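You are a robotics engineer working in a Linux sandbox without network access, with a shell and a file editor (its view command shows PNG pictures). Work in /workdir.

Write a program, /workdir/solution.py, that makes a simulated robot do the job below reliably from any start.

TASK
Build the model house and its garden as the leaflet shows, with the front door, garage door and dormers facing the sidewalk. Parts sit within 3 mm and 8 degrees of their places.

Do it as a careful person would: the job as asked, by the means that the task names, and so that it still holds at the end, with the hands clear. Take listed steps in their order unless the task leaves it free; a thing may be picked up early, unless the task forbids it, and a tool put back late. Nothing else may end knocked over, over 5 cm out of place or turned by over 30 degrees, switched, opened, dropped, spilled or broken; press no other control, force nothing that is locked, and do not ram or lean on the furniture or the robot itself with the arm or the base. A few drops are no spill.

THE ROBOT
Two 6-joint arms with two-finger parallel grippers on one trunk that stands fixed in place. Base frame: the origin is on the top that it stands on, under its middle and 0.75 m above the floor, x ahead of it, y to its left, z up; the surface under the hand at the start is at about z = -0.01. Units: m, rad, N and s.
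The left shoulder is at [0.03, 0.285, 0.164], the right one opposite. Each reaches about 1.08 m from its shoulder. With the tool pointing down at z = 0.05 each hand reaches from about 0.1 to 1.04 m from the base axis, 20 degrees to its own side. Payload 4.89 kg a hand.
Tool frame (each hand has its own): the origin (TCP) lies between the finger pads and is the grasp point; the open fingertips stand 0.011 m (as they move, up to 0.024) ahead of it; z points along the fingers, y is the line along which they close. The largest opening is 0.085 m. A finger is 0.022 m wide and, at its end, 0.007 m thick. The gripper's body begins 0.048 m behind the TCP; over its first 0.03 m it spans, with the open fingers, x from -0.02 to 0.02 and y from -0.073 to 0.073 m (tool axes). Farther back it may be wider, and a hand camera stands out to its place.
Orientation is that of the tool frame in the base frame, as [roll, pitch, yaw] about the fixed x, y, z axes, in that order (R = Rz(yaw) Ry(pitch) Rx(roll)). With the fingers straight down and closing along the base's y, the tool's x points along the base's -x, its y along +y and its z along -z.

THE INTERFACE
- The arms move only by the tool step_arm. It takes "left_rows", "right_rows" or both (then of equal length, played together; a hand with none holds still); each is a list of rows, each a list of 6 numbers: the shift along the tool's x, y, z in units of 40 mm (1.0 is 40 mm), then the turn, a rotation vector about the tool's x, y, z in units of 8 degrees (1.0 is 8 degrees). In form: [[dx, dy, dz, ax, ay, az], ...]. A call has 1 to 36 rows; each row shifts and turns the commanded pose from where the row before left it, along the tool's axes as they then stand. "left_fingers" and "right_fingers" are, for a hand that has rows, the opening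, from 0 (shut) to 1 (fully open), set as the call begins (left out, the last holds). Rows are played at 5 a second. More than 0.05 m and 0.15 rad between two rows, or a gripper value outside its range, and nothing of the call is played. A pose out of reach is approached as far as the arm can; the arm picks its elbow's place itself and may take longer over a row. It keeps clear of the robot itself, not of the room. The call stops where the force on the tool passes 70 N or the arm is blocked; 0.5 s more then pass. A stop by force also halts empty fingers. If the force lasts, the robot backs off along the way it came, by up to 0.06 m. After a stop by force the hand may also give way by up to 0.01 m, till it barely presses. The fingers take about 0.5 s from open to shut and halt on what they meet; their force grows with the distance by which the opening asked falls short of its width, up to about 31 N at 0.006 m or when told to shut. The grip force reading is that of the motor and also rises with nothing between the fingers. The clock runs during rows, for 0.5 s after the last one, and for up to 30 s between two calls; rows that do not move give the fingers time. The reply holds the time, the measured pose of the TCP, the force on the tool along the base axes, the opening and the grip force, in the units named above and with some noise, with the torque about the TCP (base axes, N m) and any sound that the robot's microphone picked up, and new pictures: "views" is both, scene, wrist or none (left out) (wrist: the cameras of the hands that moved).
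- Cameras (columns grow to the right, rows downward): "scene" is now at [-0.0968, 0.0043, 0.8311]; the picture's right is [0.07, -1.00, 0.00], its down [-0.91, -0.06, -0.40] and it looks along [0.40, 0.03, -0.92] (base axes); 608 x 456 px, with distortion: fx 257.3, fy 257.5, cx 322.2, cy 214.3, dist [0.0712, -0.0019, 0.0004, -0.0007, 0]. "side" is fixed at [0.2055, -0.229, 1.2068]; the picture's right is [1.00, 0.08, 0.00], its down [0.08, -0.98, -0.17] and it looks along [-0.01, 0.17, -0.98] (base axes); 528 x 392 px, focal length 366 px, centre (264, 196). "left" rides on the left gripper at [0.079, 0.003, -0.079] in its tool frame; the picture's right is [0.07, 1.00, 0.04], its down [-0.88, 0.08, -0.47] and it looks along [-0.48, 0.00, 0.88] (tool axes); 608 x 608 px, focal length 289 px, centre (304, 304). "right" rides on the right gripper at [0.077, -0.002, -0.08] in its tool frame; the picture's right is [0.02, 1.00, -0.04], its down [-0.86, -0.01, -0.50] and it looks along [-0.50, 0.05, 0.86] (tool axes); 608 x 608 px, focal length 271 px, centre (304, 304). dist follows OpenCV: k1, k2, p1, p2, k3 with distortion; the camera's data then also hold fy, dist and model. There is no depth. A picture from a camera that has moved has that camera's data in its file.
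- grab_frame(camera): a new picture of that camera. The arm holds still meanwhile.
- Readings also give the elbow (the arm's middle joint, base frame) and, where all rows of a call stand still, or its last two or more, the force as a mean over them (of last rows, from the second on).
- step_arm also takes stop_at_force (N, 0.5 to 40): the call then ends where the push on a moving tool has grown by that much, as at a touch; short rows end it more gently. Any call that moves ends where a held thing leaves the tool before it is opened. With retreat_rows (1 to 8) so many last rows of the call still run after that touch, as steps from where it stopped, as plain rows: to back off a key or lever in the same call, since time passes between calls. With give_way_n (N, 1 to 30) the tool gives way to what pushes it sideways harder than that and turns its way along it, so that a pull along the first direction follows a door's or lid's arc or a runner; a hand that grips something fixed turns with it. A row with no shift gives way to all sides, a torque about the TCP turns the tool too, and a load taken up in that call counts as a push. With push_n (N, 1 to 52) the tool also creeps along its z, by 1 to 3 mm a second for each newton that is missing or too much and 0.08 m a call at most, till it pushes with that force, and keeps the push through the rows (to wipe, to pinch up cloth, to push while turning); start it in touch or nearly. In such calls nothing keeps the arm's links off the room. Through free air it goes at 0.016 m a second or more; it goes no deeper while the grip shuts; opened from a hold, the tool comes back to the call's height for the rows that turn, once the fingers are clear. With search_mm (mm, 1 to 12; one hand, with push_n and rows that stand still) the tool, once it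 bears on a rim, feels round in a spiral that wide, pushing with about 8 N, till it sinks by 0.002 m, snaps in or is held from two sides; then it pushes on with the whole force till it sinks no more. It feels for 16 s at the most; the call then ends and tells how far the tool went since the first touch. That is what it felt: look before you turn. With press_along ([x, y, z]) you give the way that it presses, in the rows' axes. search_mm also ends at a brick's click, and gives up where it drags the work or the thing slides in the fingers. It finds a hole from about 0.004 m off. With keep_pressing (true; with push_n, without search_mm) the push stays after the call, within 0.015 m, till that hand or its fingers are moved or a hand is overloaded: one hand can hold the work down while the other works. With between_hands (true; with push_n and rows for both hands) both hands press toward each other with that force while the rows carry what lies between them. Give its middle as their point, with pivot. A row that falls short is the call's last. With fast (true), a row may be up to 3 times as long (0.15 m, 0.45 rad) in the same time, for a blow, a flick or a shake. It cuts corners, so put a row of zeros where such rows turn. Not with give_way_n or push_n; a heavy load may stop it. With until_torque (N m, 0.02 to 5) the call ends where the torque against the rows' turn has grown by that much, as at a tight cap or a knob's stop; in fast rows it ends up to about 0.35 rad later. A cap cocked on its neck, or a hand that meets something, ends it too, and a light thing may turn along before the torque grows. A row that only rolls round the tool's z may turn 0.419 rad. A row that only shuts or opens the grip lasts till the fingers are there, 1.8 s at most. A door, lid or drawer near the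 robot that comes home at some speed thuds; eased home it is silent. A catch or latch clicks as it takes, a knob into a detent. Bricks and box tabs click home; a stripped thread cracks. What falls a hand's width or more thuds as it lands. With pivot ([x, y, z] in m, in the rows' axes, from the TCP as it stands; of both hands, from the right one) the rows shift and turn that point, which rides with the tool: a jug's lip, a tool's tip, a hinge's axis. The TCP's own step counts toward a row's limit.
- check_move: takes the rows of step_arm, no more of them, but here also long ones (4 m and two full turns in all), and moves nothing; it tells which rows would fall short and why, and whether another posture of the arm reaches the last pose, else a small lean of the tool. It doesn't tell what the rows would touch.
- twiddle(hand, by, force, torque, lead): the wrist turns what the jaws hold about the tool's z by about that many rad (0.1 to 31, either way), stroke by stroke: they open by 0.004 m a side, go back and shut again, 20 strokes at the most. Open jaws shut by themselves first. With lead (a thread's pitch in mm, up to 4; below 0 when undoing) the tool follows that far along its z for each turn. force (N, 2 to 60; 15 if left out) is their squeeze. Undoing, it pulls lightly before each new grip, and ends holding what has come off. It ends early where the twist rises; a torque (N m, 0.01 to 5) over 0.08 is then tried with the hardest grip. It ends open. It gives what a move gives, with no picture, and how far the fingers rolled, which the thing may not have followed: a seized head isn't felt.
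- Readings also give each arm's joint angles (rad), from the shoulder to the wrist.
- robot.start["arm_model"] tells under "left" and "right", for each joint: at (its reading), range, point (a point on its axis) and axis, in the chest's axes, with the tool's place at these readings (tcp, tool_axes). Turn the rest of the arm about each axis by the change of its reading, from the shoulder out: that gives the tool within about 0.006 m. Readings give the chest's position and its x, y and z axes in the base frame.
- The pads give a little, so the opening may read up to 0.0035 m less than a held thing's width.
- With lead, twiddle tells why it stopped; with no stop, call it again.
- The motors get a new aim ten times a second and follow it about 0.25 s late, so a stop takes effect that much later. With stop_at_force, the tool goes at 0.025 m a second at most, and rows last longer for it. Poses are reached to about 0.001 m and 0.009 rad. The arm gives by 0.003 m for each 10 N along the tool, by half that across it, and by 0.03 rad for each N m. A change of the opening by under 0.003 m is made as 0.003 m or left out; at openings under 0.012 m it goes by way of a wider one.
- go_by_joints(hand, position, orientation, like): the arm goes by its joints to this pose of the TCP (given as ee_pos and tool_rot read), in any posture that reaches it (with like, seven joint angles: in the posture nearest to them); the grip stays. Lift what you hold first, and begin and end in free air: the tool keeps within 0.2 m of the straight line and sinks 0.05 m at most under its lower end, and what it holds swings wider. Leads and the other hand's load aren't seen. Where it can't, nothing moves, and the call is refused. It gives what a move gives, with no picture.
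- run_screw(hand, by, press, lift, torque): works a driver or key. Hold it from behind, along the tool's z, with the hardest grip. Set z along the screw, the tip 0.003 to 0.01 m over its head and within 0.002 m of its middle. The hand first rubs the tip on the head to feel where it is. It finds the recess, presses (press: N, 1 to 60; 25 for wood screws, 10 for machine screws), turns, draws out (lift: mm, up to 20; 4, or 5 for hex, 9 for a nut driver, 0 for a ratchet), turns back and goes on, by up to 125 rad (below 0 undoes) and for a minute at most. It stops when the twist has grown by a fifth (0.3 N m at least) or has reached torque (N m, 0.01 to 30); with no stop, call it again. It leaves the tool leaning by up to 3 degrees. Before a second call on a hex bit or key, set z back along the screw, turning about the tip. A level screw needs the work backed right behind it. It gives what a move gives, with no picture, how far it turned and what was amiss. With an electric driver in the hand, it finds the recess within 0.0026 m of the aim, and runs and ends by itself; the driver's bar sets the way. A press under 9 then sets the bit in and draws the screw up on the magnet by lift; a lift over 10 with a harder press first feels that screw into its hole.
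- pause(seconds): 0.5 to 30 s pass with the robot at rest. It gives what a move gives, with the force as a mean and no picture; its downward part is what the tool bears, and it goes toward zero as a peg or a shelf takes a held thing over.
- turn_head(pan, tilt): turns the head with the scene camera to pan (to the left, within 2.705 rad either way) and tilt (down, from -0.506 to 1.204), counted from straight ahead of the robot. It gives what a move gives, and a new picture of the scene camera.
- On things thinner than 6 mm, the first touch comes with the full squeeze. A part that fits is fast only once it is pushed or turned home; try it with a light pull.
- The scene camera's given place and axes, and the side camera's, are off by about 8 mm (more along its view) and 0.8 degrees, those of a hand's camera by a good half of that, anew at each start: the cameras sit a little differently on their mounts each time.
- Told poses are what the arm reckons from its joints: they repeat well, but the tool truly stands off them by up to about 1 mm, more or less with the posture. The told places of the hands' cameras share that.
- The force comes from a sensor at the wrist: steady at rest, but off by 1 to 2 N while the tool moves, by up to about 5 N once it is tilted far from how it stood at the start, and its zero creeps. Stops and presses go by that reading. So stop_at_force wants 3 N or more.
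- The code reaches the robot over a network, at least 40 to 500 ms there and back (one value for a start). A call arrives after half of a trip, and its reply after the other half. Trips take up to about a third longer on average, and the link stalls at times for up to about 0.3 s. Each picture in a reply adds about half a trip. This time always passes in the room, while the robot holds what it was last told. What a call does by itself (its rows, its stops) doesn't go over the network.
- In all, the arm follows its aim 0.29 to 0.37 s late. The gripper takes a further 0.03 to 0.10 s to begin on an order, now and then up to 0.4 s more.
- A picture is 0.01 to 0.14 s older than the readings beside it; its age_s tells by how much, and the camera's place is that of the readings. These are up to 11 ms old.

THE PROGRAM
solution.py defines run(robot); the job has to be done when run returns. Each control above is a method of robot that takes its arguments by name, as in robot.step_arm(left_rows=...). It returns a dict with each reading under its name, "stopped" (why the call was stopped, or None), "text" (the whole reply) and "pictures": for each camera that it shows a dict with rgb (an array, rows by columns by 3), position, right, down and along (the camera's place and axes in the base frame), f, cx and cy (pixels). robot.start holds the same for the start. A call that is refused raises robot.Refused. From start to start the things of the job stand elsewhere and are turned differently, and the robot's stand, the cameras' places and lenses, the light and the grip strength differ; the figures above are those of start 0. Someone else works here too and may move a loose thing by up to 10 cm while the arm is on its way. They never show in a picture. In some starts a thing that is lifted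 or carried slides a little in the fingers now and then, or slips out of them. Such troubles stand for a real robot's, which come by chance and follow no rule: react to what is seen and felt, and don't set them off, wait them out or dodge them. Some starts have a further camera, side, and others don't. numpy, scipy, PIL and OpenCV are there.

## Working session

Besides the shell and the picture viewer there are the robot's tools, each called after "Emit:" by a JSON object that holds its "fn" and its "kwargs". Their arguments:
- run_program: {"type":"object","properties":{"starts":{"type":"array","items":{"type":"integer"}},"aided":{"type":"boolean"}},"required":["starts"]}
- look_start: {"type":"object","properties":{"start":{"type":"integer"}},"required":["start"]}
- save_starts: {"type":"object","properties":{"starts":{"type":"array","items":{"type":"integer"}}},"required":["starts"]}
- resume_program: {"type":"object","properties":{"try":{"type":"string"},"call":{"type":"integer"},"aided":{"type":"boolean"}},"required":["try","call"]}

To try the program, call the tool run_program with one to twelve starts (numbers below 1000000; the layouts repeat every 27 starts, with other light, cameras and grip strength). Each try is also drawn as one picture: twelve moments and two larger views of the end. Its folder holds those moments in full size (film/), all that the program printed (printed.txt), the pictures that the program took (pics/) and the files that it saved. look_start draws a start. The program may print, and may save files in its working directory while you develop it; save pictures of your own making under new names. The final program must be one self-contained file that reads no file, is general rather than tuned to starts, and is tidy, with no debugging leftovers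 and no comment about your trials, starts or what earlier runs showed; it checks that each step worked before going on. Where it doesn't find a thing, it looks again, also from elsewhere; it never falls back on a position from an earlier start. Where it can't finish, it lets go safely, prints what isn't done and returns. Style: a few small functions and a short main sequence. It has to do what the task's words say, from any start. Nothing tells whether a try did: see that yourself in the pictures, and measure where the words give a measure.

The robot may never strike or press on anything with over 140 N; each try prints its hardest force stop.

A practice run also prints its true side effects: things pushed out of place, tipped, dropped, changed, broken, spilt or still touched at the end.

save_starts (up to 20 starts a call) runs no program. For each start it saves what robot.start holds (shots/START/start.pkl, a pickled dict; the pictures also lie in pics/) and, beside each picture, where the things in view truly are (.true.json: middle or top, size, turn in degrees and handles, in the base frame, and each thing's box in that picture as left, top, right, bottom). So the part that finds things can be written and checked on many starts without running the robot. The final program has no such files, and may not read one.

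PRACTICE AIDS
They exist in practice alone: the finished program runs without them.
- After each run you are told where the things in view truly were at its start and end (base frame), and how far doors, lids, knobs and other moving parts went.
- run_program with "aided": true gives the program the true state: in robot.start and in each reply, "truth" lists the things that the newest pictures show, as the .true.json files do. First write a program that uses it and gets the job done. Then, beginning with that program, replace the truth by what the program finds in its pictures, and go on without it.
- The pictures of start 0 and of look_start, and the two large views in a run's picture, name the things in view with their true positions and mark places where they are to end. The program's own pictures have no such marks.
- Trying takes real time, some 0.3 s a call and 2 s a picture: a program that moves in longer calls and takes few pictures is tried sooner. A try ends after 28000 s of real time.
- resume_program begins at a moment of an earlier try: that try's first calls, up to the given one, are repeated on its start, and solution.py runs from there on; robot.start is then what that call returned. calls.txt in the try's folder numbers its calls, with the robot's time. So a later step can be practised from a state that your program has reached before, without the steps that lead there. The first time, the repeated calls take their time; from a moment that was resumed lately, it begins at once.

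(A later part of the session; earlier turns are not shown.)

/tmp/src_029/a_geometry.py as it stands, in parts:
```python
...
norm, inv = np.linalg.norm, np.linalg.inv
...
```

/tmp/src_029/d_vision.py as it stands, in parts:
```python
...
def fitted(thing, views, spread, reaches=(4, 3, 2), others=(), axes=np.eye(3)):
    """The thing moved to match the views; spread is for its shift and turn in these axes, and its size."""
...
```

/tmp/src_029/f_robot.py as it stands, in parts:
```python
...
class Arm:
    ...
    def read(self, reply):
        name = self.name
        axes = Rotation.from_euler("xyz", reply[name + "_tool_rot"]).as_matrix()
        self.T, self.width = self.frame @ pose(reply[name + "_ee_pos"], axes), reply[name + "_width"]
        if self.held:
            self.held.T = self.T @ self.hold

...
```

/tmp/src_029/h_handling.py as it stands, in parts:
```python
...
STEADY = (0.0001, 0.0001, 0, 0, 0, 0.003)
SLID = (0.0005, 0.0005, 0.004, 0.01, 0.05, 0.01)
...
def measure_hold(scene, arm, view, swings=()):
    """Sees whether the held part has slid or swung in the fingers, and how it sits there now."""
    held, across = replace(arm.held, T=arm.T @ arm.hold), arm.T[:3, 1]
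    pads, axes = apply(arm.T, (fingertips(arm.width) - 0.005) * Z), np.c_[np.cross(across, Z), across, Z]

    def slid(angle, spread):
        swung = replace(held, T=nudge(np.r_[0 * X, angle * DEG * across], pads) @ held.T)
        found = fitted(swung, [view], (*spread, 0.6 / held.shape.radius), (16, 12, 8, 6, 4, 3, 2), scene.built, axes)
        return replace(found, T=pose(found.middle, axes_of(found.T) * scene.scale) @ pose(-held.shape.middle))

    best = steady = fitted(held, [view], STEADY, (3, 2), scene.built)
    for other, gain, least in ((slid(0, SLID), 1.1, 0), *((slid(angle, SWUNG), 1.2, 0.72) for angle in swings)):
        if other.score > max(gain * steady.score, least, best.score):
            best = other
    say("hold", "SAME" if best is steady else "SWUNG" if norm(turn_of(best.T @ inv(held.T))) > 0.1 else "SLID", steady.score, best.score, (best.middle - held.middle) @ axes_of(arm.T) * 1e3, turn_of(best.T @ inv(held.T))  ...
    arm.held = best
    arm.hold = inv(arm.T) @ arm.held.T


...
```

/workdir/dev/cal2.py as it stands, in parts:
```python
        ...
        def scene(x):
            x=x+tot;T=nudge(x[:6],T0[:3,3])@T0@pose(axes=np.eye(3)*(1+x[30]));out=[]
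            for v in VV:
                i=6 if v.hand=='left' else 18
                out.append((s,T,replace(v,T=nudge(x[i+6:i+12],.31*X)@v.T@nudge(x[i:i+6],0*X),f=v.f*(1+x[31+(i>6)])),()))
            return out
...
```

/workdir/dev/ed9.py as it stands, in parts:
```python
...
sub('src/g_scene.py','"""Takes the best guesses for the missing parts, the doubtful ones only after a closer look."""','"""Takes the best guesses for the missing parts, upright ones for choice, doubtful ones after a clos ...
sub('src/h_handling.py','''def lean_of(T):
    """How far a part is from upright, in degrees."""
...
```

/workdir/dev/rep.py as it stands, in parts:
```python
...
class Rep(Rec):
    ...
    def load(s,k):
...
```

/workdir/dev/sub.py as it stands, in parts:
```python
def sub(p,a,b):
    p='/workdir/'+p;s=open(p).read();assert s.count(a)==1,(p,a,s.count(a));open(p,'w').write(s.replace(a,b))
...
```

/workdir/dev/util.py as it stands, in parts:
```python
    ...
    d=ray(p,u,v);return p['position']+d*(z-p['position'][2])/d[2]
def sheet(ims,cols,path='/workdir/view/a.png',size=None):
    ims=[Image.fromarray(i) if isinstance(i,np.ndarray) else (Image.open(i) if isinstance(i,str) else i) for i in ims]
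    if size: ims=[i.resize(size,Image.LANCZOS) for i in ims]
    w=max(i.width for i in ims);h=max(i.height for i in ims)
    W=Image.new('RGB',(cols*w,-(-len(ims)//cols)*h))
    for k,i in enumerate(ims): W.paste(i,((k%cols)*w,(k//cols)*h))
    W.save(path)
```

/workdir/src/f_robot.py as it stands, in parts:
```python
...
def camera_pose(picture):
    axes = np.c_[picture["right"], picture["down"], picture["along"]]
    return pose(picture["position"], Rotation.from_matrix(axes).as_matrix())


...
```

```bash
cd /workdir/dev; python3 - <<'EOF'
import glob,re
for f in sorted(glob.glob('../runs/02[059]_*/log.txt')+glob.glob('../runs/016_*/log.txt')):
    L=open(f).read().split('\n');step='';k=0
    for i,l in enumerate(L):
        if '=====' in l: step=l.split('===== ')[1];k=0
        if '] hold' in l:
            k+=1
            if 'SAME' not in l:
                n=[float(x) for x in re.findall(r'-?\d+\.\d*(?:e-?\d+)?',l.split('hold')[1])]
                later=[]
                for m in L[i:]:
                    if '=====' in m: break
                    if 'TOUCH' in m: later.append(re.search(r'\d left (\S+)',m).group(1))
                print(f[8:20].replace('_start',':'),step[:9].replace(' ','_'),k,'%.2f %.2f x%.1f z%.1f p%.0f y%.0f'%(n[0],n[1],n[2],n[4],n[6],n[7]),'n',len(later))
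EOF
```

```text
016:154 porch_dec 1 0.41 0.86 x0.5 z1.9 p4 y-0 n 5
016:154 left_colu 3 0.43 0.62 x-0.0 z-0.3 p1 y-0 n 1
016:154 right_col 1 0.55 0.83 x0.0 z1.3 p1 y0 n 2
016:154 hedge 3 0.63 0.72 x-0.1 z-0.3 p1 y0 n 7
016:155 garage 1 0.76 0.84 x-0.0 z0.2 p-1 y0 n 2
016:155 right_col 1 0.73 0.82 x-0.0 z0.6 p1 y0 n 2
016:156 garage 1 0.79 0.87 x-0.0 z0.1 p-1 y-0 n 2
016:156 right_col 1 0.72 0.80 x-0.1 z-0.3 p1 y0 n 2
016:156 chimney 3 0.66 0.74 x-0.0 z0.4 p1 y-0 n 1
016:157 porch_dec 1 0.29 0.46 x-0.6 z-1.2 p5 y-0 n 0
016:157 left_colu 4 0.45 0.63 x-0.0 z-0.4 p2 y0 n 1
016:157 right_col 3 0.55 0.69 x-0.0 z0.1 p2 y-0 n 1
016:157 main_roof 1 0.65 0.87 x0.4 z1.0 p1 y-0 n 4
016:157 main_roof 2 0.55 0.87 x0.2 z-1.8 p3 y-0 n 4
016:157 main_roof 3 0.56 0.88 x-0.1 z-1.4 p3 y-0 n 3
016:157 main_roof 4 0.57 0.87 x-0.3 z-1.2 p3 y-0 n 2
016:157 main_roof 5 0.60 0.87 x-0.3 z-0.9 p2 y-0 n 1
016:157 ground_fl 1 0.54 0.68 x-0.5 z-1.4 p-1 y-0 n 0
016:157 ground_fl 1 0.57 0.72 x0.2 z2.5 p-0 y-1 n 0
016:157 ground_fl 2 0.59 0.74 x0.1 z-0.8 p1 y0 n 0
016:158 porch_dec 1 0.66 0.74 x-0.2 z-0.3 p-3 y-0 n 2
016:158 porch_dec 2 0.52 0.78 x0.3 z0.6 p4 y0 n 2
016:158 garage 1 0.76 0.85 x-0.0 z0.3 p-1 y-0 n 2
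016:158 left_colu 3 0.62 0.72 x-0.0 z0.3 p2 y0 n 1
016:158 right_col 3 0.51 0.72 x-0.0 z0.2 p2 y-0 n 1
016:160 left_colu 3 0.59 0.68 x-0.0 z-0.1 p1 y-0 n 1
016:160 right_col 1 0.66 0.72 x-0.1 z-0.3 p1 y0 n 9
016:160 right_col 8 0.74 0.82 x0.1 z-0.9 p-2 y0 n 3
016:160 right_col 10 0.57 0.71 x-0.0 z0.8 p2 y0 n 1
016:166 left_colu 1 0.73 0.82 x-0.0 z0.5 p1 y-0 n 2
016:166 right_col 1 0.73 0.80 x-0.0 z0.5 p1 y-0 n 2
016:166 hedge 2 0.59 0.67 x-0.1 z0.6 p-2 y-0 n 2
016:174 garage 1 0.79 0.87 x-0.1 z0.3 p-1 y0 n 2
016:174 right_col 1 0.72 0.83 x-0.0 z0.6 p1 y0 n 2
016:180 left_dorm 3 0.77 0.85 x-0.2 z-0.4 p-2 y-0 n 2
020:216 ground_fl 4 0.78 0.87 x0.1 z-1.1 p-1 y-0 n 2
020:216 ground_fl 5 0.84 0.94 x0.3 z1.2 p-0 y0 n 1
020:216 right_col 1 0.67 0.80 x-0.0 z0.9 p1 y0 n 2
020:218 garage 1 0.76 0.84 x-0.0 z0.1 p-1 y0 n 2
020:218 garage 3 0.76 0.85 x-0.1 z-0.5 p-1 y0 n 1
020:218 garage_ro 3 0.75 0.83 x0.1 z-0.6 p-1 y-0 n 1
020:218 left_colu 2 0.63 0.72 x0.1 z-0.2 p0 y0 n 2
020:218 right_col 2 0.63 0.70 x0.1 z0.1 p0 y0 n 2
020:218 upper_flo 1 0.50 0.87 x0.3 z4.4 p0 y0 n 2
020:218 hedge 2 0.44 0.51 x-0.0 z0.3 p3 y0 n 5
020:220 garage_ro 1 0.22 0.92 x0.0 z3.2 p2 y-0 n 2
020:220 left_colu 3 0.61 0.68 x-0.0 z0.7 p2 y0 n 1
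020:220 right_col 1 0.76 0.83 x-0.0 z0.4 p1 y-0 n 2
020:220 right_col 2 0.55 0.75 x0.1 z0.8 p-1 y0 n 2
020:221 left_colu 4 0.62 0.70 x-0.0 z-0.2 p1 y-0 n 1
020:221 right_col 3 0.49 0.63 x-0.0 z0.2 p3 y-0 n 1
020:221 hedge 3 0.64 0.71 x0.1 z0.6 p-1 y-0 n 1
020:222 ground_fl 1 0.24 0.88 x0.4 z8.5 p0 y0 n 2
020:222 garage 1 0.77 0.86 x-0.1 z0.2 p-1 y0 n 2
020:222 left_colu 1 0.68 0.80 x-0.1 z-0.6 p1 y-0 n 2
020:222 right_col 1 0.43 0.78 x-0.0 z1.3 p1 y-0 n 2
020:224 ground_fl 1 0.53 0.62 x0.4 z1.4 p1 y-0 n 2
020:224 ground_fl 2 0.64 0.73 x0.7 z0.5 p1 y0 n 2
020:224 ground_fl 3 0.64 0.81 x-0.2 z-0.8 p0 y-0 n 1
020:224 left_colu 1 0.57 0.77 x0.0 z1.2 p1 y0 n 2
020:224 left_colu 3 0.54 0.68 x-0.0 z-0.3 p1 y-0 n 1
020:224 right_col 4 0.49 0.70 x-0.0 z-0.3 p2 y0 n 1
020:224 porch_roo 1 0.45 0.86 x0.0 z2.2 p1 y0 n 2
020:224 cypress 1 0.75 0.83 x-0.1 z-0.4 p-1 y-0 n 2
020:224 right_rou 1 0.81 0.90 x-0.3 z-0.3 p-2 y-0 n 2
020:227 hedge 4 0.46 0.53 x0.1 z0.5 p-1 y0 n 4
020:228 garage_ro 1 0.35 0.94 x0.6 z2.1 p2 y0 n 2
020:228 right_col 3 0.50 0.63 x-0.0 z0.8 p1 y-0 n 1
020:228 porch_roo 1 0.48 0.83 x0.0 z1.7 p-3 y0 n 2
020:228 porch_roo 2 0.75 0.86 x-0.0 z0.9 p3 y-0 n 2
020:228 cypress 1 0.27 0.78 x0.1 z2.9 p-1 y-0 n 2
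025:226 left_colu 3 0.53 0.59 x-0.0 z-0.3 p1 y0 n 1
025:226 porch_dec 1 0.27 0.60 x0.3 z6.7 p18 y-0 n 0
025:226 porch_dec 2 0.59 0.65 x0.2 z0.2 p2 y-0 n 0
025:226 porch_dec 1 0.31 0.90 x2.4 z0.1 p-9 y-0 n 0
025:226 porch_dec 1 0.30 0.67 x-0.2 z-6.3 p1 y0 n 0
025:226 porch_dec 1 0.48 0.61 x-0.2 z0.0 p0 y0 n 0
025:226 porch_dec 1 0.74 0.85 x0.5 z0.5 p-0 y0 n 0
025:227 left_colu 2 0.61 0.68 x0.0 z-0.6 p1 y0 n 2
025:227 right_col 1 0.72 0.80 x-0.0 z0.8 p-0 y0 n 2
025:227 porch_roo 1 0.25 0.66 x0.1 z3.4 p2 y0 n 2
025:227 chimney 1 0.63 0.89 x0.0 z1.3 p0 y0 n 2
025:229 ground_fl 3 0.47 0.91 x0.2 z-0.3 p-2 y-0 n 2
025:229 garage_ro 3 0.63 0.90 x-0.0 z-1.1 p0 y-0 n 1
025:229 left_colu 3 0.43 0.69 x-0.0 z-0.4 p3 y0 n 1
025:229 hedge 2 0.48 0.67 x-0.2 z-0.2 p3 y1 n 10
025:229 hedge 3 0.50 0.61 x0.1 z0.4 p2 y0 n 9
025:229 cypress 3 0.67 0.83 x-0.0 z0.2 p-0 y0 n 1
025:229 right_rou 3 0.16 0.57 x0.0 z-2.3 p0 y-0 n 1
025:230 left_colu 1 0.65 0.80 x-0.1 z-0.6 p1 y-0 n 2
025:230 left_colu 3 0.60 0.69 x-0.0 z0.6 p1 y-0 n 1
025:230 right_col 1 0.75 0.83 x-0.0 z0.5 p1 y0 n 2
025:230 hedge 1 0.38 0.45 x0.0 z-0.0 p3 y-0 n 2
025:230 hedge 2 0.43 0.52 x-0.2 z-0.2 p0 y-0 n 2
025:230 hedge 3 0.48 0.54 x0.3 z0.6 p-5 y-0 n 1
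025:231 left_colu 3 0.58 0.65 x-0.0 z0.1 p1 y0 n 1
025:231 right_col 3 0.55 0.70 x-0.0 z0.2 p2 y0 n 1
025:231 hedge 3 0.55 0.61 x0.1 z0.8 p-1 y-0 n 1
025:232 porch_dec 1 0.80 0.89 x-0.0 z0.3 p2 y0 n 2
025:232 porch_dec 3 0.70 0.81 x0.1 z-0.4 p-0 y0 n 1
025:232 ground_fl 1 0.27 0.93 x0.4 z14.6 p-0 y0 n 2
025:232 garage 1 0.67 0.79 x-0.0 z0.1 p-1 y0 n 2
025:232 garage_ro 3 0.62 0.88 x-0.0 z-1.2 p1 y-0 n 1
025:232 left_colu 3 0.38 0.71 x-0.0 z-0.6 p1 y-0 n 1
025:232 right_col 1 0.71 0.80 x-0.1 z-0.5 p0 y0 n 2
025:232 right_col 3 0.45 0.65 x-0.0 z-0.3 p1 y0 n 1
025:232 porch_roo 3 0.61 0.87 x-0.0 z-1.2 p-0 y-0 n 1
025:232 main_roof 3 0.76 0.90 x-0.1 z-0.0 p1 y-0 n 2
025:232 fence 1 0.61 0.85 x0.7 z2.4 p-2 y0 n 2
025:235 porch_dec 1 0.74 0.83 x0.1 z0.3 p2 y0 n 2
025:236 garage 1 0.29 0.83 x0.0 z6.4 p0 y0 n 2
025:236 left_colu 1 0.71 0.82 x-0.1 z-0.4 p1 y0 n 2
025:236 left_colu 2 0.53 0.79 x0.0 z1.4 p-0 y0 n 2
025:236 porch_roo 1 0.46 0.76 x0.3 z0.8 p-2 y-0 n 2
025:236 porch_roo 2 0.60 0.91 x1.0 z3.9 p8 y-0 n 2
025:237 garage 1 0.77 0.86 x-0.1 z0.3 p-1 y-0 n 2
025:237 hedge 3 0.64 0.70 x0.1 z0.6 p-1 y-0 n 1
025:237 right_rou 1 0.75 0.85 x-0.3 z-0.3 p-3 y-0 n 2
029:243 garage 1 0.80 0.88 x-0.0 z0.1 p-1 y0 n 2
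029:243 left_colu 3 0.70 0.81 x0.0 z1.2 p3 y0 n 2
029:243 right_col 3 0.69 0.76 x-0.0 z0.6 p2 y-0 n 2
029:244 left_colu 1 0.72 0.81 x-0.0 z0.7 p1 y-0 n 2
029:244 right_col 4 0.58 0.67 x-0.0 z-0.1 p1 y-0 n 1
029:244 hedge 3 0.49 0.57 x0.1 z1.1 p-1 y0 n 2
029:245 garage 1 0.79 0.87 x-0.0 z0.1 p-1 y-0 n 4
029:245 garage 5 0.78 0.88 x-0.0 z-0.3 p-1 y0 n 1
029:245 left_colu 1 0.66 0.76 x-0.0 z0.2 p1 y0 n 2
029:245 hedge 2 0.50 0.58 x-0.1 z0.1 p3 y0 n 2
029:245 hedge 3 0.49 0.61 x0.2 z0.5 p-6 y0 n 1
029:246 porch_roo 1 0.36 0.85 x0.0 z2.5 p2 y0 n 2
029:246 hedge 1 0.52 0.62 x0.0 z1.4 p2 y-1 n 4
029:247 garage 2 0.29 0.88 x0.1 z3.5 p0 y0 n 3
029:247 right_col 3 0.55 0.61 x-0.0 z0.2 p2 y0 n 1
029:247 main_roof 1 0.45 0.92 x2.0 z10.0 p8 y1 n 2
029:247 hedge 3 0.54 0.60 x0.0 z0.7 p-1 y-0 n 1
029:248 garage 1 0.27 0.86 x0.1 z5.6 p-0 y0 n 2
029:248 left_colu 3 0.51 0.66 x-0.0 z-0.1 p1 y-0 n 1
029:248 right_col 1 0.68 0.76 x-0.1 z-0.5 p1 y0 n 2
029:248 hedge 3 0.60 0.67 x0.0 z0.6 p-2 y0 n 2
029:248 left_roun 1 0.32 0.60 x0.1 z1.5 p-1 y0 n 2
029:249 garage 1 0.30 0.84 x0.1 z6.2 p-0 y0 n 2
029:249 garage_ro 1 0.22 0.90 x0.1 z3.4 p3 y-0 n 2
029:249 left_colu 3 0.47 0.60 x-0.0 z-0.1 p1 y0 n 1
029:249 main_roof 2 0.77 0.85 x0.1 z-0.8 p0 y-0 n 2
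029:249 hedge 1 0.28 0.47 x-0.3 z-0.5 p-1 y0 n 2
029:249 hedge 2 0.42 0.47 x-0.1 z-0.5 p4 y0 n 2
029:249 hedge 3 0.23 0.40 x0.0 z1.4 p4 y0 n 1
029:250 garage 1 0.74 0.82 x-0.0 z0.1 p-1 y-0 n 2
029:250 left_colu 3 0.52 0.66 x-0.0 z-0.2 p1 y0 n 1
029:250 right_col 1 0.69 0.80 x-0.9 z-3.4 p6 y0 n 22
029:250 right_col 2 0.38 0.77 x0.1 z0.1 p2 y-0 n 22
029:250 right_col 3 0.59 0.78 x0.1 z0.0 p1 y-0 n 21
029:250 right_col 24 0.43 0.51 x-0.2 z-0.5 p-0 y0 n 0
029:250 chimney 1 0.65 0.83 x-0.0 z1.4 p1 y0 n 3
029:250 left_dorm 3 0.49 0.72 x0.0 z-1.6 p-3 y0 n 1
029:250 right_dor 2 0.59 0.67 x0.4 z-0.5 p-1 y0 n 4
029:250 right_dor 4 0.60 0.66 x1.7 z-3.2 p1 y0 n 2
029:250 hedge 2 0.47 0.59 x-0.5 z-0.9 p-2 y0 n 3
029:250 hedge 3 0.38 0.55 x0.3 z0.6 p3 y-0 n 2
```

```bash
cd /workdir/dev; python3 - <<'EOF'
from sub import *
sub('src/h_handling.py','''    best = steady = fitted(held, [view], STEADY, (3, 2), scene.built)
    for other, gain, least in ((slid(0, SLID), 1.1, 0), *((slid(angle, SWUNG), 1.2, 0.72) for angle in swings)):
        if other.score > max(gain * steady.score, least, best.score):
            best = other
''','''    steady, shifted = fitted(held, [view], STEADY, (3, 2), scene.built), slid(0, SLID)
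    gain = np.interp(norm(shifted.points - held.points, axis=1).max(), (0.0015, 0.005), (1.1, 1.35))
    best = shifted if shifted.score > gain * steady.score else steady
    for other in (slid(angle, SWUNG) for angle in swings):
        if other.score > max(1.2 * steady.score, 0.72, best.score):
            best = other
''')
EOF
python3 build.py t_log.py; cd ..; python3 -c "import solution"; rm -rf /tmp/src_030; cp -r src /tmp/src_030
```

```text
(no output)
```

Emit:
{"fn": "run_program", "kwargs": {"starts": [251,252,253,254,255,256,257,258]}}

```text
start 251: the program ran to its end; ended at 1578 s after 555 calls; force stops 0; side effects: none; picture: runs/030_start251/film.png
truly, at the start (base frame, m): brick ground floor middle [0.209, 0.359, 0.02], turned -100.0 degrees; upper floor middle [0.642, 0.317, 0.016], turned -129.0 degrees; main roof middle [0.324, 0.347, 0.015], turned 97.0 degrees; dormer middle [0.314, -0.173, 0.013], turned -9.0 degrees; dormer middle [0.5, 0.053, 0.013], turned 101.0 degrees; chimney middle [0.264, -0.168, 0.015], turned 122.0 degrees; brick garage middle [0.501, 0.294, 0.017], turned -171.0 degrees; garage roof middle [0.399, 0.466, 0.01], turned 80.0 degrees; porch deck middle [0.275, -0.45, 0.003], turned 60.0 degrees; porch roof middle [0.18, -0.179, 0.007], turned -52.0 degrees; porch column middle [0.356, -0.227, 0.017], turned -167.0 degrees; porch column middle [0.492, -0.102, 0.017], turned 67.0 degrees; round model tree middle [0.34, -0.379, 0.029], turned 22.0 degrees; round model tree middle [0.521, -0.326, 0.029], turned -124.0 degrees; model cypress middle [0.573, -0.352, 0.04], turned -14.0 degrees; model hedge middle [0.454, -0.477, 0.007], turned -80.0 degrees
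truly, at the end (base frame, m): brick ground floor middle [0.383, 0.066, 0.038], turned -99.0 degrees; upper floor middle [0.383, 0.065, 0.075], turned 81.0 degrees; main roof middle [0.382, 0.065, 0.107], turned -100.0 degrees; dormer middle [0.362, 0.034, 0.109], turned -100.0 degrees; dormer middle [0.374, 0.102, 0.109], turned -100.0 degrees; chimney middle [0.377, 0.002, 0.125], turned 170.0 degrees; brick garage middle [0.36, -0.041, 0.035], turned -99.0 degrees; garage roof middle [0.36, -0.04, 0.063], turned 81.0 degrees; porch deck middle [0.342, 0.088, 0.017], turned 81.0 degrees; porch roof middle [0.341, 0.088, 0.061], turned -100.0 degrees; porch column middle [0.339, 0.069, 0.035], turned 170.0 degrees; porch column middle [0.345, 0.108, 0.035], turned -9.0 degrees; round model tree middle [0.273, -0.08, 0.035], turned 71.0 degrees; round model tree middle [0.335, 0.169, 0.035], turned -34.0 degrees; model cypress middle [0.428, 0.169, 0.046], turned 81.0 degrees; model hedge middle [0.275, 0.045, 0.02], turned 81.0 degrees
Setback: a part slipped out of the fingers
Setback: a part slipped out of the fingers
Setback: a part slipped out of the fingers
Setback: a part slipped out of the fingers
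Setback: a part is no longer where it was

start 252: the program ran to its end; ended at 1350 s after 472 calls; force stops 0; side effects: none; picture: runs/030_start252/film.png
truly, at the start (base frame, m): brick ground floor middle [0.207, 0.221, 0.019], turned 95.0 degrees; upper floor middle [0.114, 0.203, 0.015], turned -88.0 degrees; main roof middle [0.485, 0.377, 0.014], turned 12.0 degrees; dormer middle [0.482, -0.469, 0.012], turned 4.0 degrees; dormer middle [0.389, -0.371, 0.012], turned 174.0 degrees; chimney middle [0.293, -0.279, 0.014], turned -113.0 degrees; brick garage middle [0.229, 0.424, 0.016], turned -121.0 degrees; garage roof middle [0.312, 0.422, 0.009], turned -92.0 degrees; porch deck middle [0.528, -0.301, 0.003], turned 166.0 degrees; porch roof middle [0.216, -0.426, 0.006], turned -162.0 degrees; porch column middle [0.293, -0.233, 0.016], turned -156.0 degrees; porch column middle [0.452, -0.123, 0.016], turned -5.0 degrees; round model tree middle [0.382, -0.293, 0.027], turned 167.0 degrees; round model tree middle [0.249, -0.32, 0.027], turned -38.0 degrees; model cypress middle [0.445, 0.02, 0.038], turned -177.0 degrees; model hedge middle [0.06, -0.275, 0.007], turned 179.0 degrees
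truly, at the end (base frame, m): brick ground floor middle [0.333, 0.012, 0.036], turned -84.0 degrees; upper floor middle [0.333, 0.012, 0.071], turned -85.0 degrees; main roof middle [0.333, 0.011, 0.101], turned -85.0 degrees; dormer middle [0.322, -0.023, 0.103], turned 95.0 degrees; dormer middle [0.316, 0.043, 0.103], turned -85.0 degrees; chimney middle [0.344, -0.048, 0.119], turned -85.0 degrees; brick garage middle [0.338, -0.092, 0.033], turned -84.0 degrees; garage roof middle [0.339, -0.091, 0.059], turned -84.0 degrees; porch deck middle [0.29, 0.022, 0.016], turned -85.0 degrees; porch roof middle [0.29, 0.022, 0.058], turned -85.0 degrees; porch column middle [0.291, 0.004, 0.033], turned -174.0 degrees; porch column middle [0.288, 0.041, 0.033], turned 5.0 degrees; round model tree middle [0.264, 0.096, 0.033], turned -178.0 degrees; round model tree middle [0.268, -0.149, 0.033], turned -34.0 degrees; model cypress middle [0.349, 0.118, 0.044], turned 147.0 degrees; model hedge middle [0.239, -0.034, 0.019], turned -84.0 degrees

start 253: the program ran to its end; ended at 1412 s after 465 calls; force stops 0; side effects: none; picture: runs/030_start253/film.png
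truly, at the start (base frame, m): brick ground floor middle [0.132, 0.217, 0.016], turned 36.0 degrees; upper floor middle [0.423, 0.238, 0.012], turned 115.0 degrees; main roof middle [0.372, 0.486, 0.011], turned -163.0 degrees; dormer middle [0.326, -0.234, 0.009], turned -129.0 degrees; dormer middle [0.262, -0.391, 0.009], turned -64.0 degrees; chimney middle [0.402, -0.242, 0.012], turned 114.0 degrees; brick garage middle [0.244, 0.303, 0.013], turned 37.0 degrees; garage roof middle [0.672, 0.279, 0.006], turned -133.0 degrees; porch deck middle [0.207, -0.343, 0.0], turned -117.0 degrees; porch roof middle [0.293, -0.3, 0.003], turned -90.0 degrees; porch column middle [0.187, -0.246, 0.013], turned -158.0 degrees; porch column middle [0.598, -0.449, 0.013], turned -123.0 degrees; round model tree middle [0.124, -0.221, 0.025], turned 26.0 degrees; round model tree middle [0.369, -0.316, 0.025], turned 88.0 degrees; model cypress middle [0.467, -0.128, 0.036], turned 143.0 degrees; model hedge middle [0.194, -0.097, 0.004], turned 112.0 degrees
truly, at the end (base frame, m): brick ground floor middle [0.372, -0.013, 0.034], turned -90.0 degrees; upper floor middle [0.372, -0.013, 0.07], turned 90.0 degrees; main roof middle [0.372, -0.013, 0.101], turned -90.0 degrees; dormer middle [0.357, 0.021, 0.103], turned -90.0 degrees; dormer middle [0.358, -0.047, 0.103], turned 91.0 degrees; chimney middle [0.378, -0.074, 0.119], turned 90.0 degrees; brick garage middle [0.368, -0.119, 0.031], turned -90.0 degrees; garage roof middle [0.368, -0.119, 0.058], turned -89.0 degrees; porch deck middle [0.328, 0.002, 0.014], turned -90.0 degrees; porch roof middle [0.329, 0.002, 0.056], turned -90.0 degrees; porch column middle [0.328, 0.021, 0.031], turned -90.0 degrees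; porch column middle [0.328, -0.017, 0.031], turned -89.0 degrees; round model tree middle [0.309, 0.079, 0.031], turned 71.0 degrees; round model tree middle [0.291, -0.171, 0.031], turned 117.0 degrees; model cypress middle [0.398, 0.093, 0.042], turned -125.0 degrees; model hedge middle [0.272, -0.05, 0.017], turned 91.0 degrees

start 254: the program ran to its end; ended at 1186 s after 461 calls; force stops 0; side effects: none; picture: runs/030_start254/film.png
truly, at the start (base frame, m): brick ground floor middle [0.474, 0.299, 0.023], turned -90.0 degrees; upper floor middle [0.269, 0.24, 0.019], turned 28.0 degrees; main roof middle [0.58, 0.321, 0.018], turned -87.0 degrees; dormer middle [0.384, -0.441, 0.016], turned 120.0 degrees; dormer middle [0.343, -0.329, 0.016], turned -108.0 degrees; chimney middle [0.074, -0.144, 0.018], turned 53.0 degrees; brick garage middle [0.328, 0.475, 0.02], turned -171.0 degrees; garage roof middle [0.197, -0.417, 0.013], turned -45.0 degrees; porch deck middle [0.103, -0.26, 0.006], turned 121.0 degrees; porch roof middle [0.443, -0.509, 0.01], turned -26.0 degrees; porch column middle [0.527, 0.106, 0.02], turned 33.0 degrees; porch column middle [0.474, -0.047, 0.02], turned 32.0 degrees; round model tree middle [0.392, -0.344, 0.031], turned -63.0 degrees; round model tree middle [0.302, -0.236, 0.031], turned -122.0 degrees; model cypress middle [0.13, -0.156, 0.042], turned 30.0 degrees; model hedge middle [0.26, 0.346, 0.01], turned -58.0 degrees
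truly, at the end (base frame, m): brick ground floor middle [0.375, 0.008, 0.04], turned -92.0 degrees; upper floor middle [0.375, 0.007, 0.076], turned -92.0 degrees; main roof middle [0.375, 0.007, 0.107], turned -93.0 degrees; dormer middle [0.359, -0.026, 0.109], turned 88.0 degrees; dormer middle [0.362, 0.042, 0.109], turned -93.0 degrees; chimney middle [0.378, -0.055, 0.125], turned 87.0 degrees; brick garage middle [0.366, -0.098, 0.037], turned -93.0 degrees; garage roof middle [0.367, -0.097, 0.064], turned 87.0 degrees; porch deck middle [0.332, 0.025, 0.02], turned 88.0 degrees; porch roof middle [0.333, 0.025, 0.062], turned 88.0 degrees; porch column middle [0.333, 0.044, 0.037], turned -3.0 degrees; round model tree middle [0.287, -0.145, 0.037], turned -22.0 degrees; round model tree middle [0.316, 0.102, 0.037], turned -114.0 degrees; model cypress middle [0.406, 0.113, 0.048], turned 20.0 degrees; model hedge middle [0.274, -0.025, 0.023], turned -93.0 degrees; picket fence middle [0.274, 0.088, 0.024], turned -92.0 degrees

start 255: the program ran to its end; ended at 1534 s after 531 calls; force stops 0; side effects: none; picture: runs/030_start255/film.png
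truly, at the start (base frame, m): brick ground floor middle [0.394, 0.281, 0.016], turned 83.0 degrees; upper floor middle [0.598, 0.302, 0.012], turned 155.0 degrees; main roof middle [0.306, 0.377, 0.011], turned 51.0 degrees; dormer middle [0.296, -0.147, 0.009], turned -49.0 degrees; dormer middle [0.346, -0.283, 0.009], turned -108.0 degrees; chimney middle [0.45, -0.094, 0.012], turned -160.0 degrees; brick garage middle [0.43, 0.423, 0.013], turned -174.0 degrees; garage roof middle [0.038, -0.262, 0.006], turned -3.0 degrees; porch deck middle [0.168, 0.116, 0.0], turned 169.0 degrees; porch roof middle [0.464, 0.528, 0.004], turned 22.0 degrees; porch column middle [0.141, -0.114, 0.013], turned -61.0 degrees; porch column middle [0.262, -0.183, 0.013], turned -131.0 degrees; round model tree middle [0.164, 0.023, 0.024], turned -166.0 degrees; round model tree middle [0.521, -0.322, 0.024], turned -62.0 degrees; model cypress middle [0.293, -0.416, 0.035], turned -75.0 degrees; model hedge middle [0.32, -0.228, 0.004], turned 89.0 degrees
truly, at the end (base frame, m): brick ground floor middle [0.383, 0.055, 0.033], turned -99.0 degrees; upper floor middle [0.383, 0.055, 0.067], turned 81.0 degrees; main roof middle [0.382, 0.055, 0.096], turned -99.0 degrees; dormer middle [0.374, 0.089, 0.098], turned -99.0 degrees; dormer middle [0.364, 0.026, 0.098], turned 81.0 degrees; chimney middle [0.379, -0.003, 0.113], turned -99.0 degrees; brick garage middle [0.363, -0.043, 0.03], turned -99.0 degrees; garage roof middle [0.362, -0.043, 0.055], turned 81.0 degrees; porch deck middle [0.345, 0.076, 0.013], turned -99.0 degrees; porch roof middle [0.345, 0.076, 0.053], turned -99.0 degrees; porch column middle [0.343, 0.058, 0.03], turned -9.0 degrees; porch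 column middle [0.348, 0.093, 0.03], turned 172.0 degrees; round model tree middle [0.338, 0.151, 0.03], turned 142.0 degrees; round model tree middle [0.283, -0.08, 0.03], turned -29.0 degrees; model cypress middle [0.424, 0.151, 0.04], turned -144.0 degrees; model hedge middle [0.284, 0.036, 0.016], turned 81.0 degrees
Setback: a part has swung in the fingers
Setback: a part slipped out of the fingers

start 256: the program ran to its end; ended at 1270 s after 457 calls; force stops 0; side effects: none; picture: runs/030_start256/film.png
truly, at the start (base frame, m): brick ground floor middle [0.263, 0.336, 0.016], turned -160.0 degrees; upper floor middle [0.344, 0.127, 0.012], turned 105.0 degrees; main roof middle [0.148, 0.118, 0.011], turned -115.0 degrees; dormer middle [0.376, -0.362, 0.008], turned -95.0 degrees; dormer middle [0.351, -0.45, 0.008], turned -54.0 degrees; chimney middle [0.117, -0.215, 0.011], turned 54.0 degrees; brick garage middle [0.626, 0.301, 0.013], turned -126.0 degrees; garage roof middle [0.465, 0.283, 0.005], turned 165.0 degrees; porch deck middle [0.302, -0.606, -0.001], turned -102.0 degrees; porch roof middle [0.284, -0.474, 0.002], turned 94.0 degrees; porch column middle [0.44, -0.309, 0.013], turned -25.0 degrees; porch column middle [0.587, -0.52, 0.013], turned -9.0 degrees; round model tree middle [0.535, -0.488, 0.025], turned 146.0 degrees; round model tree middle [0.581, -0.437, 0.025], turned -157.0 degrees; model cypress middle [0.477, -0.168, 0.037], turned -111.0 degrees; model hedge middle [0.188, -0.342, 0.003], turned 147.0 degrees
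truly, at the end (base frame, m): brick ground floor middle [0.361, -0.121, 0.035], turned -94.0 degrees; upper floor middle [0.361, -0.12, 0.072], turned 85.0 degrees; main roof middle [0.361, -0.12, 0.105], turned -95.0 degrees; dormer middle [0.349, -0.084, 0.107], turned 86.0 degrees; dormer middle [0.342, -0.154, 0.107], turned 85.0 degrees; chimney middle [0.362, -0.185, 0.124], turned -4.0 degrees; brick garage middle [0.347, -0.232, 0.031], turned -94.0 degrees; garage roof middle [0.347, -0.232, 0.06], turned 86.0 degrees; porch deck middle [0.317, -0.101, 0.013], turned 85.0 degrees; porch roof middle [0.318, -0.102, 0.058], turned 86.0 degrees; porch column middle [0.316, -0.121, 0.031], turned -4.0 degrees; round model tree middle [0.262, -0.279, 0.031], turned 160.0 degrees; round model tree middle [0.303, -0.019, 0.031], turned -98.0 degrees; model cypress middle [0.398, -0.011, 0.043], turned -33.0 degrees; model hedge middle [0.253, -0.151, 0.016], turned -94.0 degrees; picket fence middle [0.258, -0.031, 0.017], turned 86.0 degrees

start 257: the program ran to its end; ended at 1325 s after 468 calls; force stops 0; side effects: none; picture: runs/030_start257/film.png
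truly, at the start (base frame, m): brick ground floor middle [0.282, 0.508, 0.023], turned -22.0 degrees; upper floor middle [0.558, 0.334, 0.019], turned 3.0 degrees; main roof middle [0.366, 0.321, 0.018], turned -148.0 degrees; dormer middle [0.372, -0.166, 0.016], turned -95.0 degrees; dormer middle [0.382, -0.514, 0.016], turned -122.0 degrees; chimney middle [0.261, -0.269, 0.018], turned 52.0 degrees; brick garage middle [0.48, 0.491, 0.02], turned -15.0 degrees; garage roof middle [0.215, 0.295, 0.013], turned 23.0 degrees; porch deck middle [0.316, -0.442, 0.006], turned -178.0 degrees; porch roof middle [0.489, -0.077, 0.009], turned -90.0 degrees; porch column middle [0.312, -0.274, 0.02], turned -176.0 degrees; porch column middle [0.459, -0.457, 0.02], turned -48.0 degrees; round model tree middle [0.401, -0.268, 0.033], turned 144.0 degrees; round model tree middle [0.199, -0.202, 0.033], turned 82.0 degrees; model cypress middle [0.298, -0.205, 0.044], turned 169.0 degrees; model hedge middle [0.618, -0.236, 0.01], turned -5.0 degrees
truly, at the end (base frame, m): brick ground floor middle [0.376, 0.065, 0.042], turned -89.0 degrees; upper floor middle [0.376, 0.065, 0.08], turned 92.0 degrees; main roof middle [0.376, 0.065, 0.112], turned -88.0 degrees; dormer middle [0.359, 0.1, 0.114], turned -88.0 degrees; dormer middle [0.362, 0.029, 0.114], turned -88.0 degrees; chimney middle [0.384, 0.0, 0.132], turned 91.0 degrees; brick garage middle [0.374, -0.046, 0.039], turned -89.0 degrees; garage roof middle [0.374, -0.046, 0.067], turned -89.0 degrees; porch deck middle [0.33, 0.08, 0.02], turned 91.0 degrees; porch roof middle [0.33, 0.08, 0.065], turned -89.0 degrees; porch column middle [0.33, 0.06, 0.039], turned 1.0 degrees; round model tree middle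 [0.293, -0.102, 0.039], turned 177.0 degrees; round model tree middle [0.307, 0.161, 0.039], turned 115.0 degrees; model cypress middle [0.401, 0.178, 0.05], turned -98.0 degrees; model hedge middle [0.271, 0.024, 0.024], turned -88.0 degrees; picket fence middle [0.264, 0.143, 0.025], turned 91.0 degrees

start 258: the program ran to its end; ended at 1301 s after 489 calls; force stops 0; side effects: none; picture: runs/030_start258/film.png
truly, at the start (base frame, m): brick ground floor middle [0.362, 0.368, 0.022], turned 83.0 degrees; upper floor middle [0.515, 0.302, 0.018], turned -100.0 degrees; main roof middle [0.228, 0.299, 0.017], turned -107.0 degrees; dormer middle [0.328, -0.153, 0.015], turned -88.0 degrees; dormer middle [0.368, -0.217, 0.015], turned -145.0 degrees; chimney middle [0.325, -0.39, 0.017], turned 107.0 degrees; brick garage middle [0.396, -0.448, 0.019], turned -86.0 degrees; garage roof middle [0.327, 0.584, 0.011], turned -38.0 degrees; porch deck middle [0.077, -0.246, 0.005], turned 133.0 degrees; porch roof middle [0.566, -0.269, 0.008], turned 35.0 degrees; porch column middle [0.291, -0.289, 0.019], turned 56.0 degrees; porch column middle [0.326, -0.233, 0.019], turned 56.0 degrees; round model tree middle [0.53, -0.326, 0.031], turned -44.0 degrees; round model tree middle [0.471, 0.497, 0.031], turned 177.0 degrees; model cypress middle [0.248, -0.449, 0.043], turned 28.0 degrees; model hedge middle [0.095, -0.061, 0.009], turned -101.0 degrees
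truly, at the end (base frame, m): brick ground floor middle [0.381, 0.078, 0.04], turned -100.0 degrees; upper floor middle [0.381, 0.079, 0.078], turned 80.0 degrees; main roof middle [0.382, 0.079, 0.11], turned -100.0 degrees; dormer middle [0.373, 0.116, 0.112], turned 79.0 degrees; dormer middle [0.361, 0.047, 0.112], turned 80.0 degrees; chimney middle [0.376, 0.014, 0.129], turned 170.0 degrees; brick garage middle [0.357, -0.03, 0.037], turned -100.0 degrees; garage roof middle [0.357, -0.03, 0.065], turned -100.0 degrees; porch deck middle [0.339, 0.101, 0.019], turned 80.0 degrees; porch roof middle [0.34, 0.102, 0.063], turned 80.0 degrees; porch column middle [0.336, 0.082, 0.037], turned 81.0 degrees; porch column middle [0.343, 0.121, 0.037], turned -10.0 degrees; round model tree middle [0.268, -0.068, 0.037], turned -7.0 degrees; round model tree middle [0.334, 0.185, 0.037], turned 120.0 degrees; model cypress middle [0.428, 0.182, 0.049], turned 48.0 degrees; model hedge middle [0.271, 0.058, 0.022], turned -100.0 degrees
Setback: a part is no longer where it was
```

```bash
cd /workdir/dev; python3 sm.py 030 | cut -c1-1500; ls ../runs/030_start251; ls ../runs/030_start251/pics | tail -4; ls ../runs/030_start251/film; cat > fin.py <<'EOF'
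"""fin.py RUNNO: sheet of a late close picture of the model in each start -> view/a.png"""
import sys,glob,json,cv2,numpy as np
ims=[]
for d in sorted(glob.glob('/workdir/runs/%s_start*'%sys.argv[1])):
    best=None
    for f in sorted(glob.glob(d+'/pics/*.png'),key=lambda f:int(f.split('/')[-1].split('_')[0]))[-7:]:
        im=cv2.imread(f);b,g,r=cv2.blur(im,(5,5)).astype(float).transpose(2,0,1);m=(g-np.maximum(r,b))/(g+15)>.12
        m=cv2.morphologyEx(m.astype('u1'),cv2.MORPH_OPEN,np.ones((5,5)));m=cv2.morphologyEx(m,cv2.MORPH_CLOSE,np.ones((61,61)))
        n,l,st,_=cv2.connectedComponentsWithStats(m)
        if n<2: continue
        x,y,w,h,a=st[1+st[1:,4].argmax()];c=json.load(open(f[:-4]+'.json'))
        s=a*(1+2*c['along'][0]+4*max(0,.35-c['position'][0]))
        if best is None or s>best[0]: best=s,im,(x+w//2,y+h//2,max(w,h)//2+20)
    _,im,(x,y,h)=best;im=np.pad(im,((h,h),(h,h),(0,0)))[y:y+2*h,x:x+2*h];im=cv2.resize(np.clip(im*(215/np.percentile(im,95)),0,255).astype('u1'),(380,380),interpolation=cv2.INTER_CUBIC)
    cv2.putText(im,d[-3:],(5,20),0,.7,(0,0,255),2);ims.append(im)
ims+=[0*ims[0]]*(-len(ims)%4)
cv2.imwrite('/workdir/view/a.png',np.vstack([np.hstack(ims[i:i+4]) for i in range(0,len(ims),4)]))
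EOF
python3 fin.py 030
```

```text
030_start251 <closer COLUMN 0.80> |pdec <#133 !a part slipped out of the fingers> <found DECK 0.80 up1.> |pdec <#158 !a part slipped out of the fingers> <#168 seated DECK 0.8639888517761711 inf [341.6163> |gar <#199 !a part slipped out of the fingers> <closer GARAGE 0.88> <found GARAGE 0.88 up1.> |gar <#224 !a part slipped out of the fingers> <closer GARAGE 0.90> <found GARAGE 0.90 up0.999> |lcol 7.9 0.0 |uflo s(4,-0d) s(2,-0d) |rdor 2.6 |hed hov0.06 <#449 !a part is no longer where it was> aga:HEDGE0.00 <#459 STRUCK HEDGE> <found HEDGE 0.90 up1.> |cyp s(2,-1d) |rrtre
030_start252 |lcol 7.8 0.0 |uflo 5.2 4.7 0.1 |chi 15.4 0.3 |hed s(0,3d) |rrtre
030_start253 |lcol 8.8 0.7 |mroo 4.5 -0.1 |fen 3.9 3.8 4.0 3.8 3.7 -0.1 |rrtre
030_start254 |gflo 4.7 -0.1 |groo 1.6 1.1 |proo s(4,2d) |ldor 25.5 25.1 25.7 3.9 |rdor 24.0 3.7 |lrtre rel:ROUND0.31 |rrtre
030_start255 |groo s(-7,-14d) <#186 !a part has swung in the fingers> s(7,-2d) <#212 STRUCK GARAGE_ROOF> <found GARAGE_ROOF 0.68 up0.999> |groo <#219 !a part slipped out of the fingers> <found GARAGE_ROOF 0.72 up0.999> |lcol s(-2,-2d) 10.3 s(0,4d) 9.6 0.1 |mroo 5.3 4.3 4.0 5.1 4.2 4.0 5.1 -0.8 |ldor s(-2,2d) 8.6 4.7 |lrtre rel:ROUND0.39 |rrtre
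030_start256 |uflo s(3,0d) |ldor 25.2 24.9 24.6 26.6 23.7 25.6 4.2 |hed s(-1,-3d) |rrtre
030_start257 |rcol 7.7 7.7 -0.2 |rdor s(-2,-4d) 5.4 |hed 2.9 2.7 2.3 3.1 0.1 |rrtre
030_start258 |gar hov0.19 <#152 !a part is no longer where it was> aga:GARAG0.12 <#160 STRUCK GARAGE> <found GARAGE 0.85 up1.> |uflo 4.8 0.2 |mroo 4.2 0.1 |ldor 24.8 4.2 |rdor 24.4 24.3 3.6 |hed 2.2 -0.5 |fen 4.6 5.3 5.2 4.9 5.3 5.2 0.9 |rrtre
calls.pkl
calls.txt
film
film.png
log.txt
pics
printed.txt
solution.py
603_right.json
603_right.png
606_right.json
606_right.png
00_0s.png
01_55s.png
02_110s.png
03_161s.png
04_234s.png
05_368s.png
06_523s.png
07_740s.png
08_1026s.png
09_1199s.png
10_1408s.png
11_1578s.png
```

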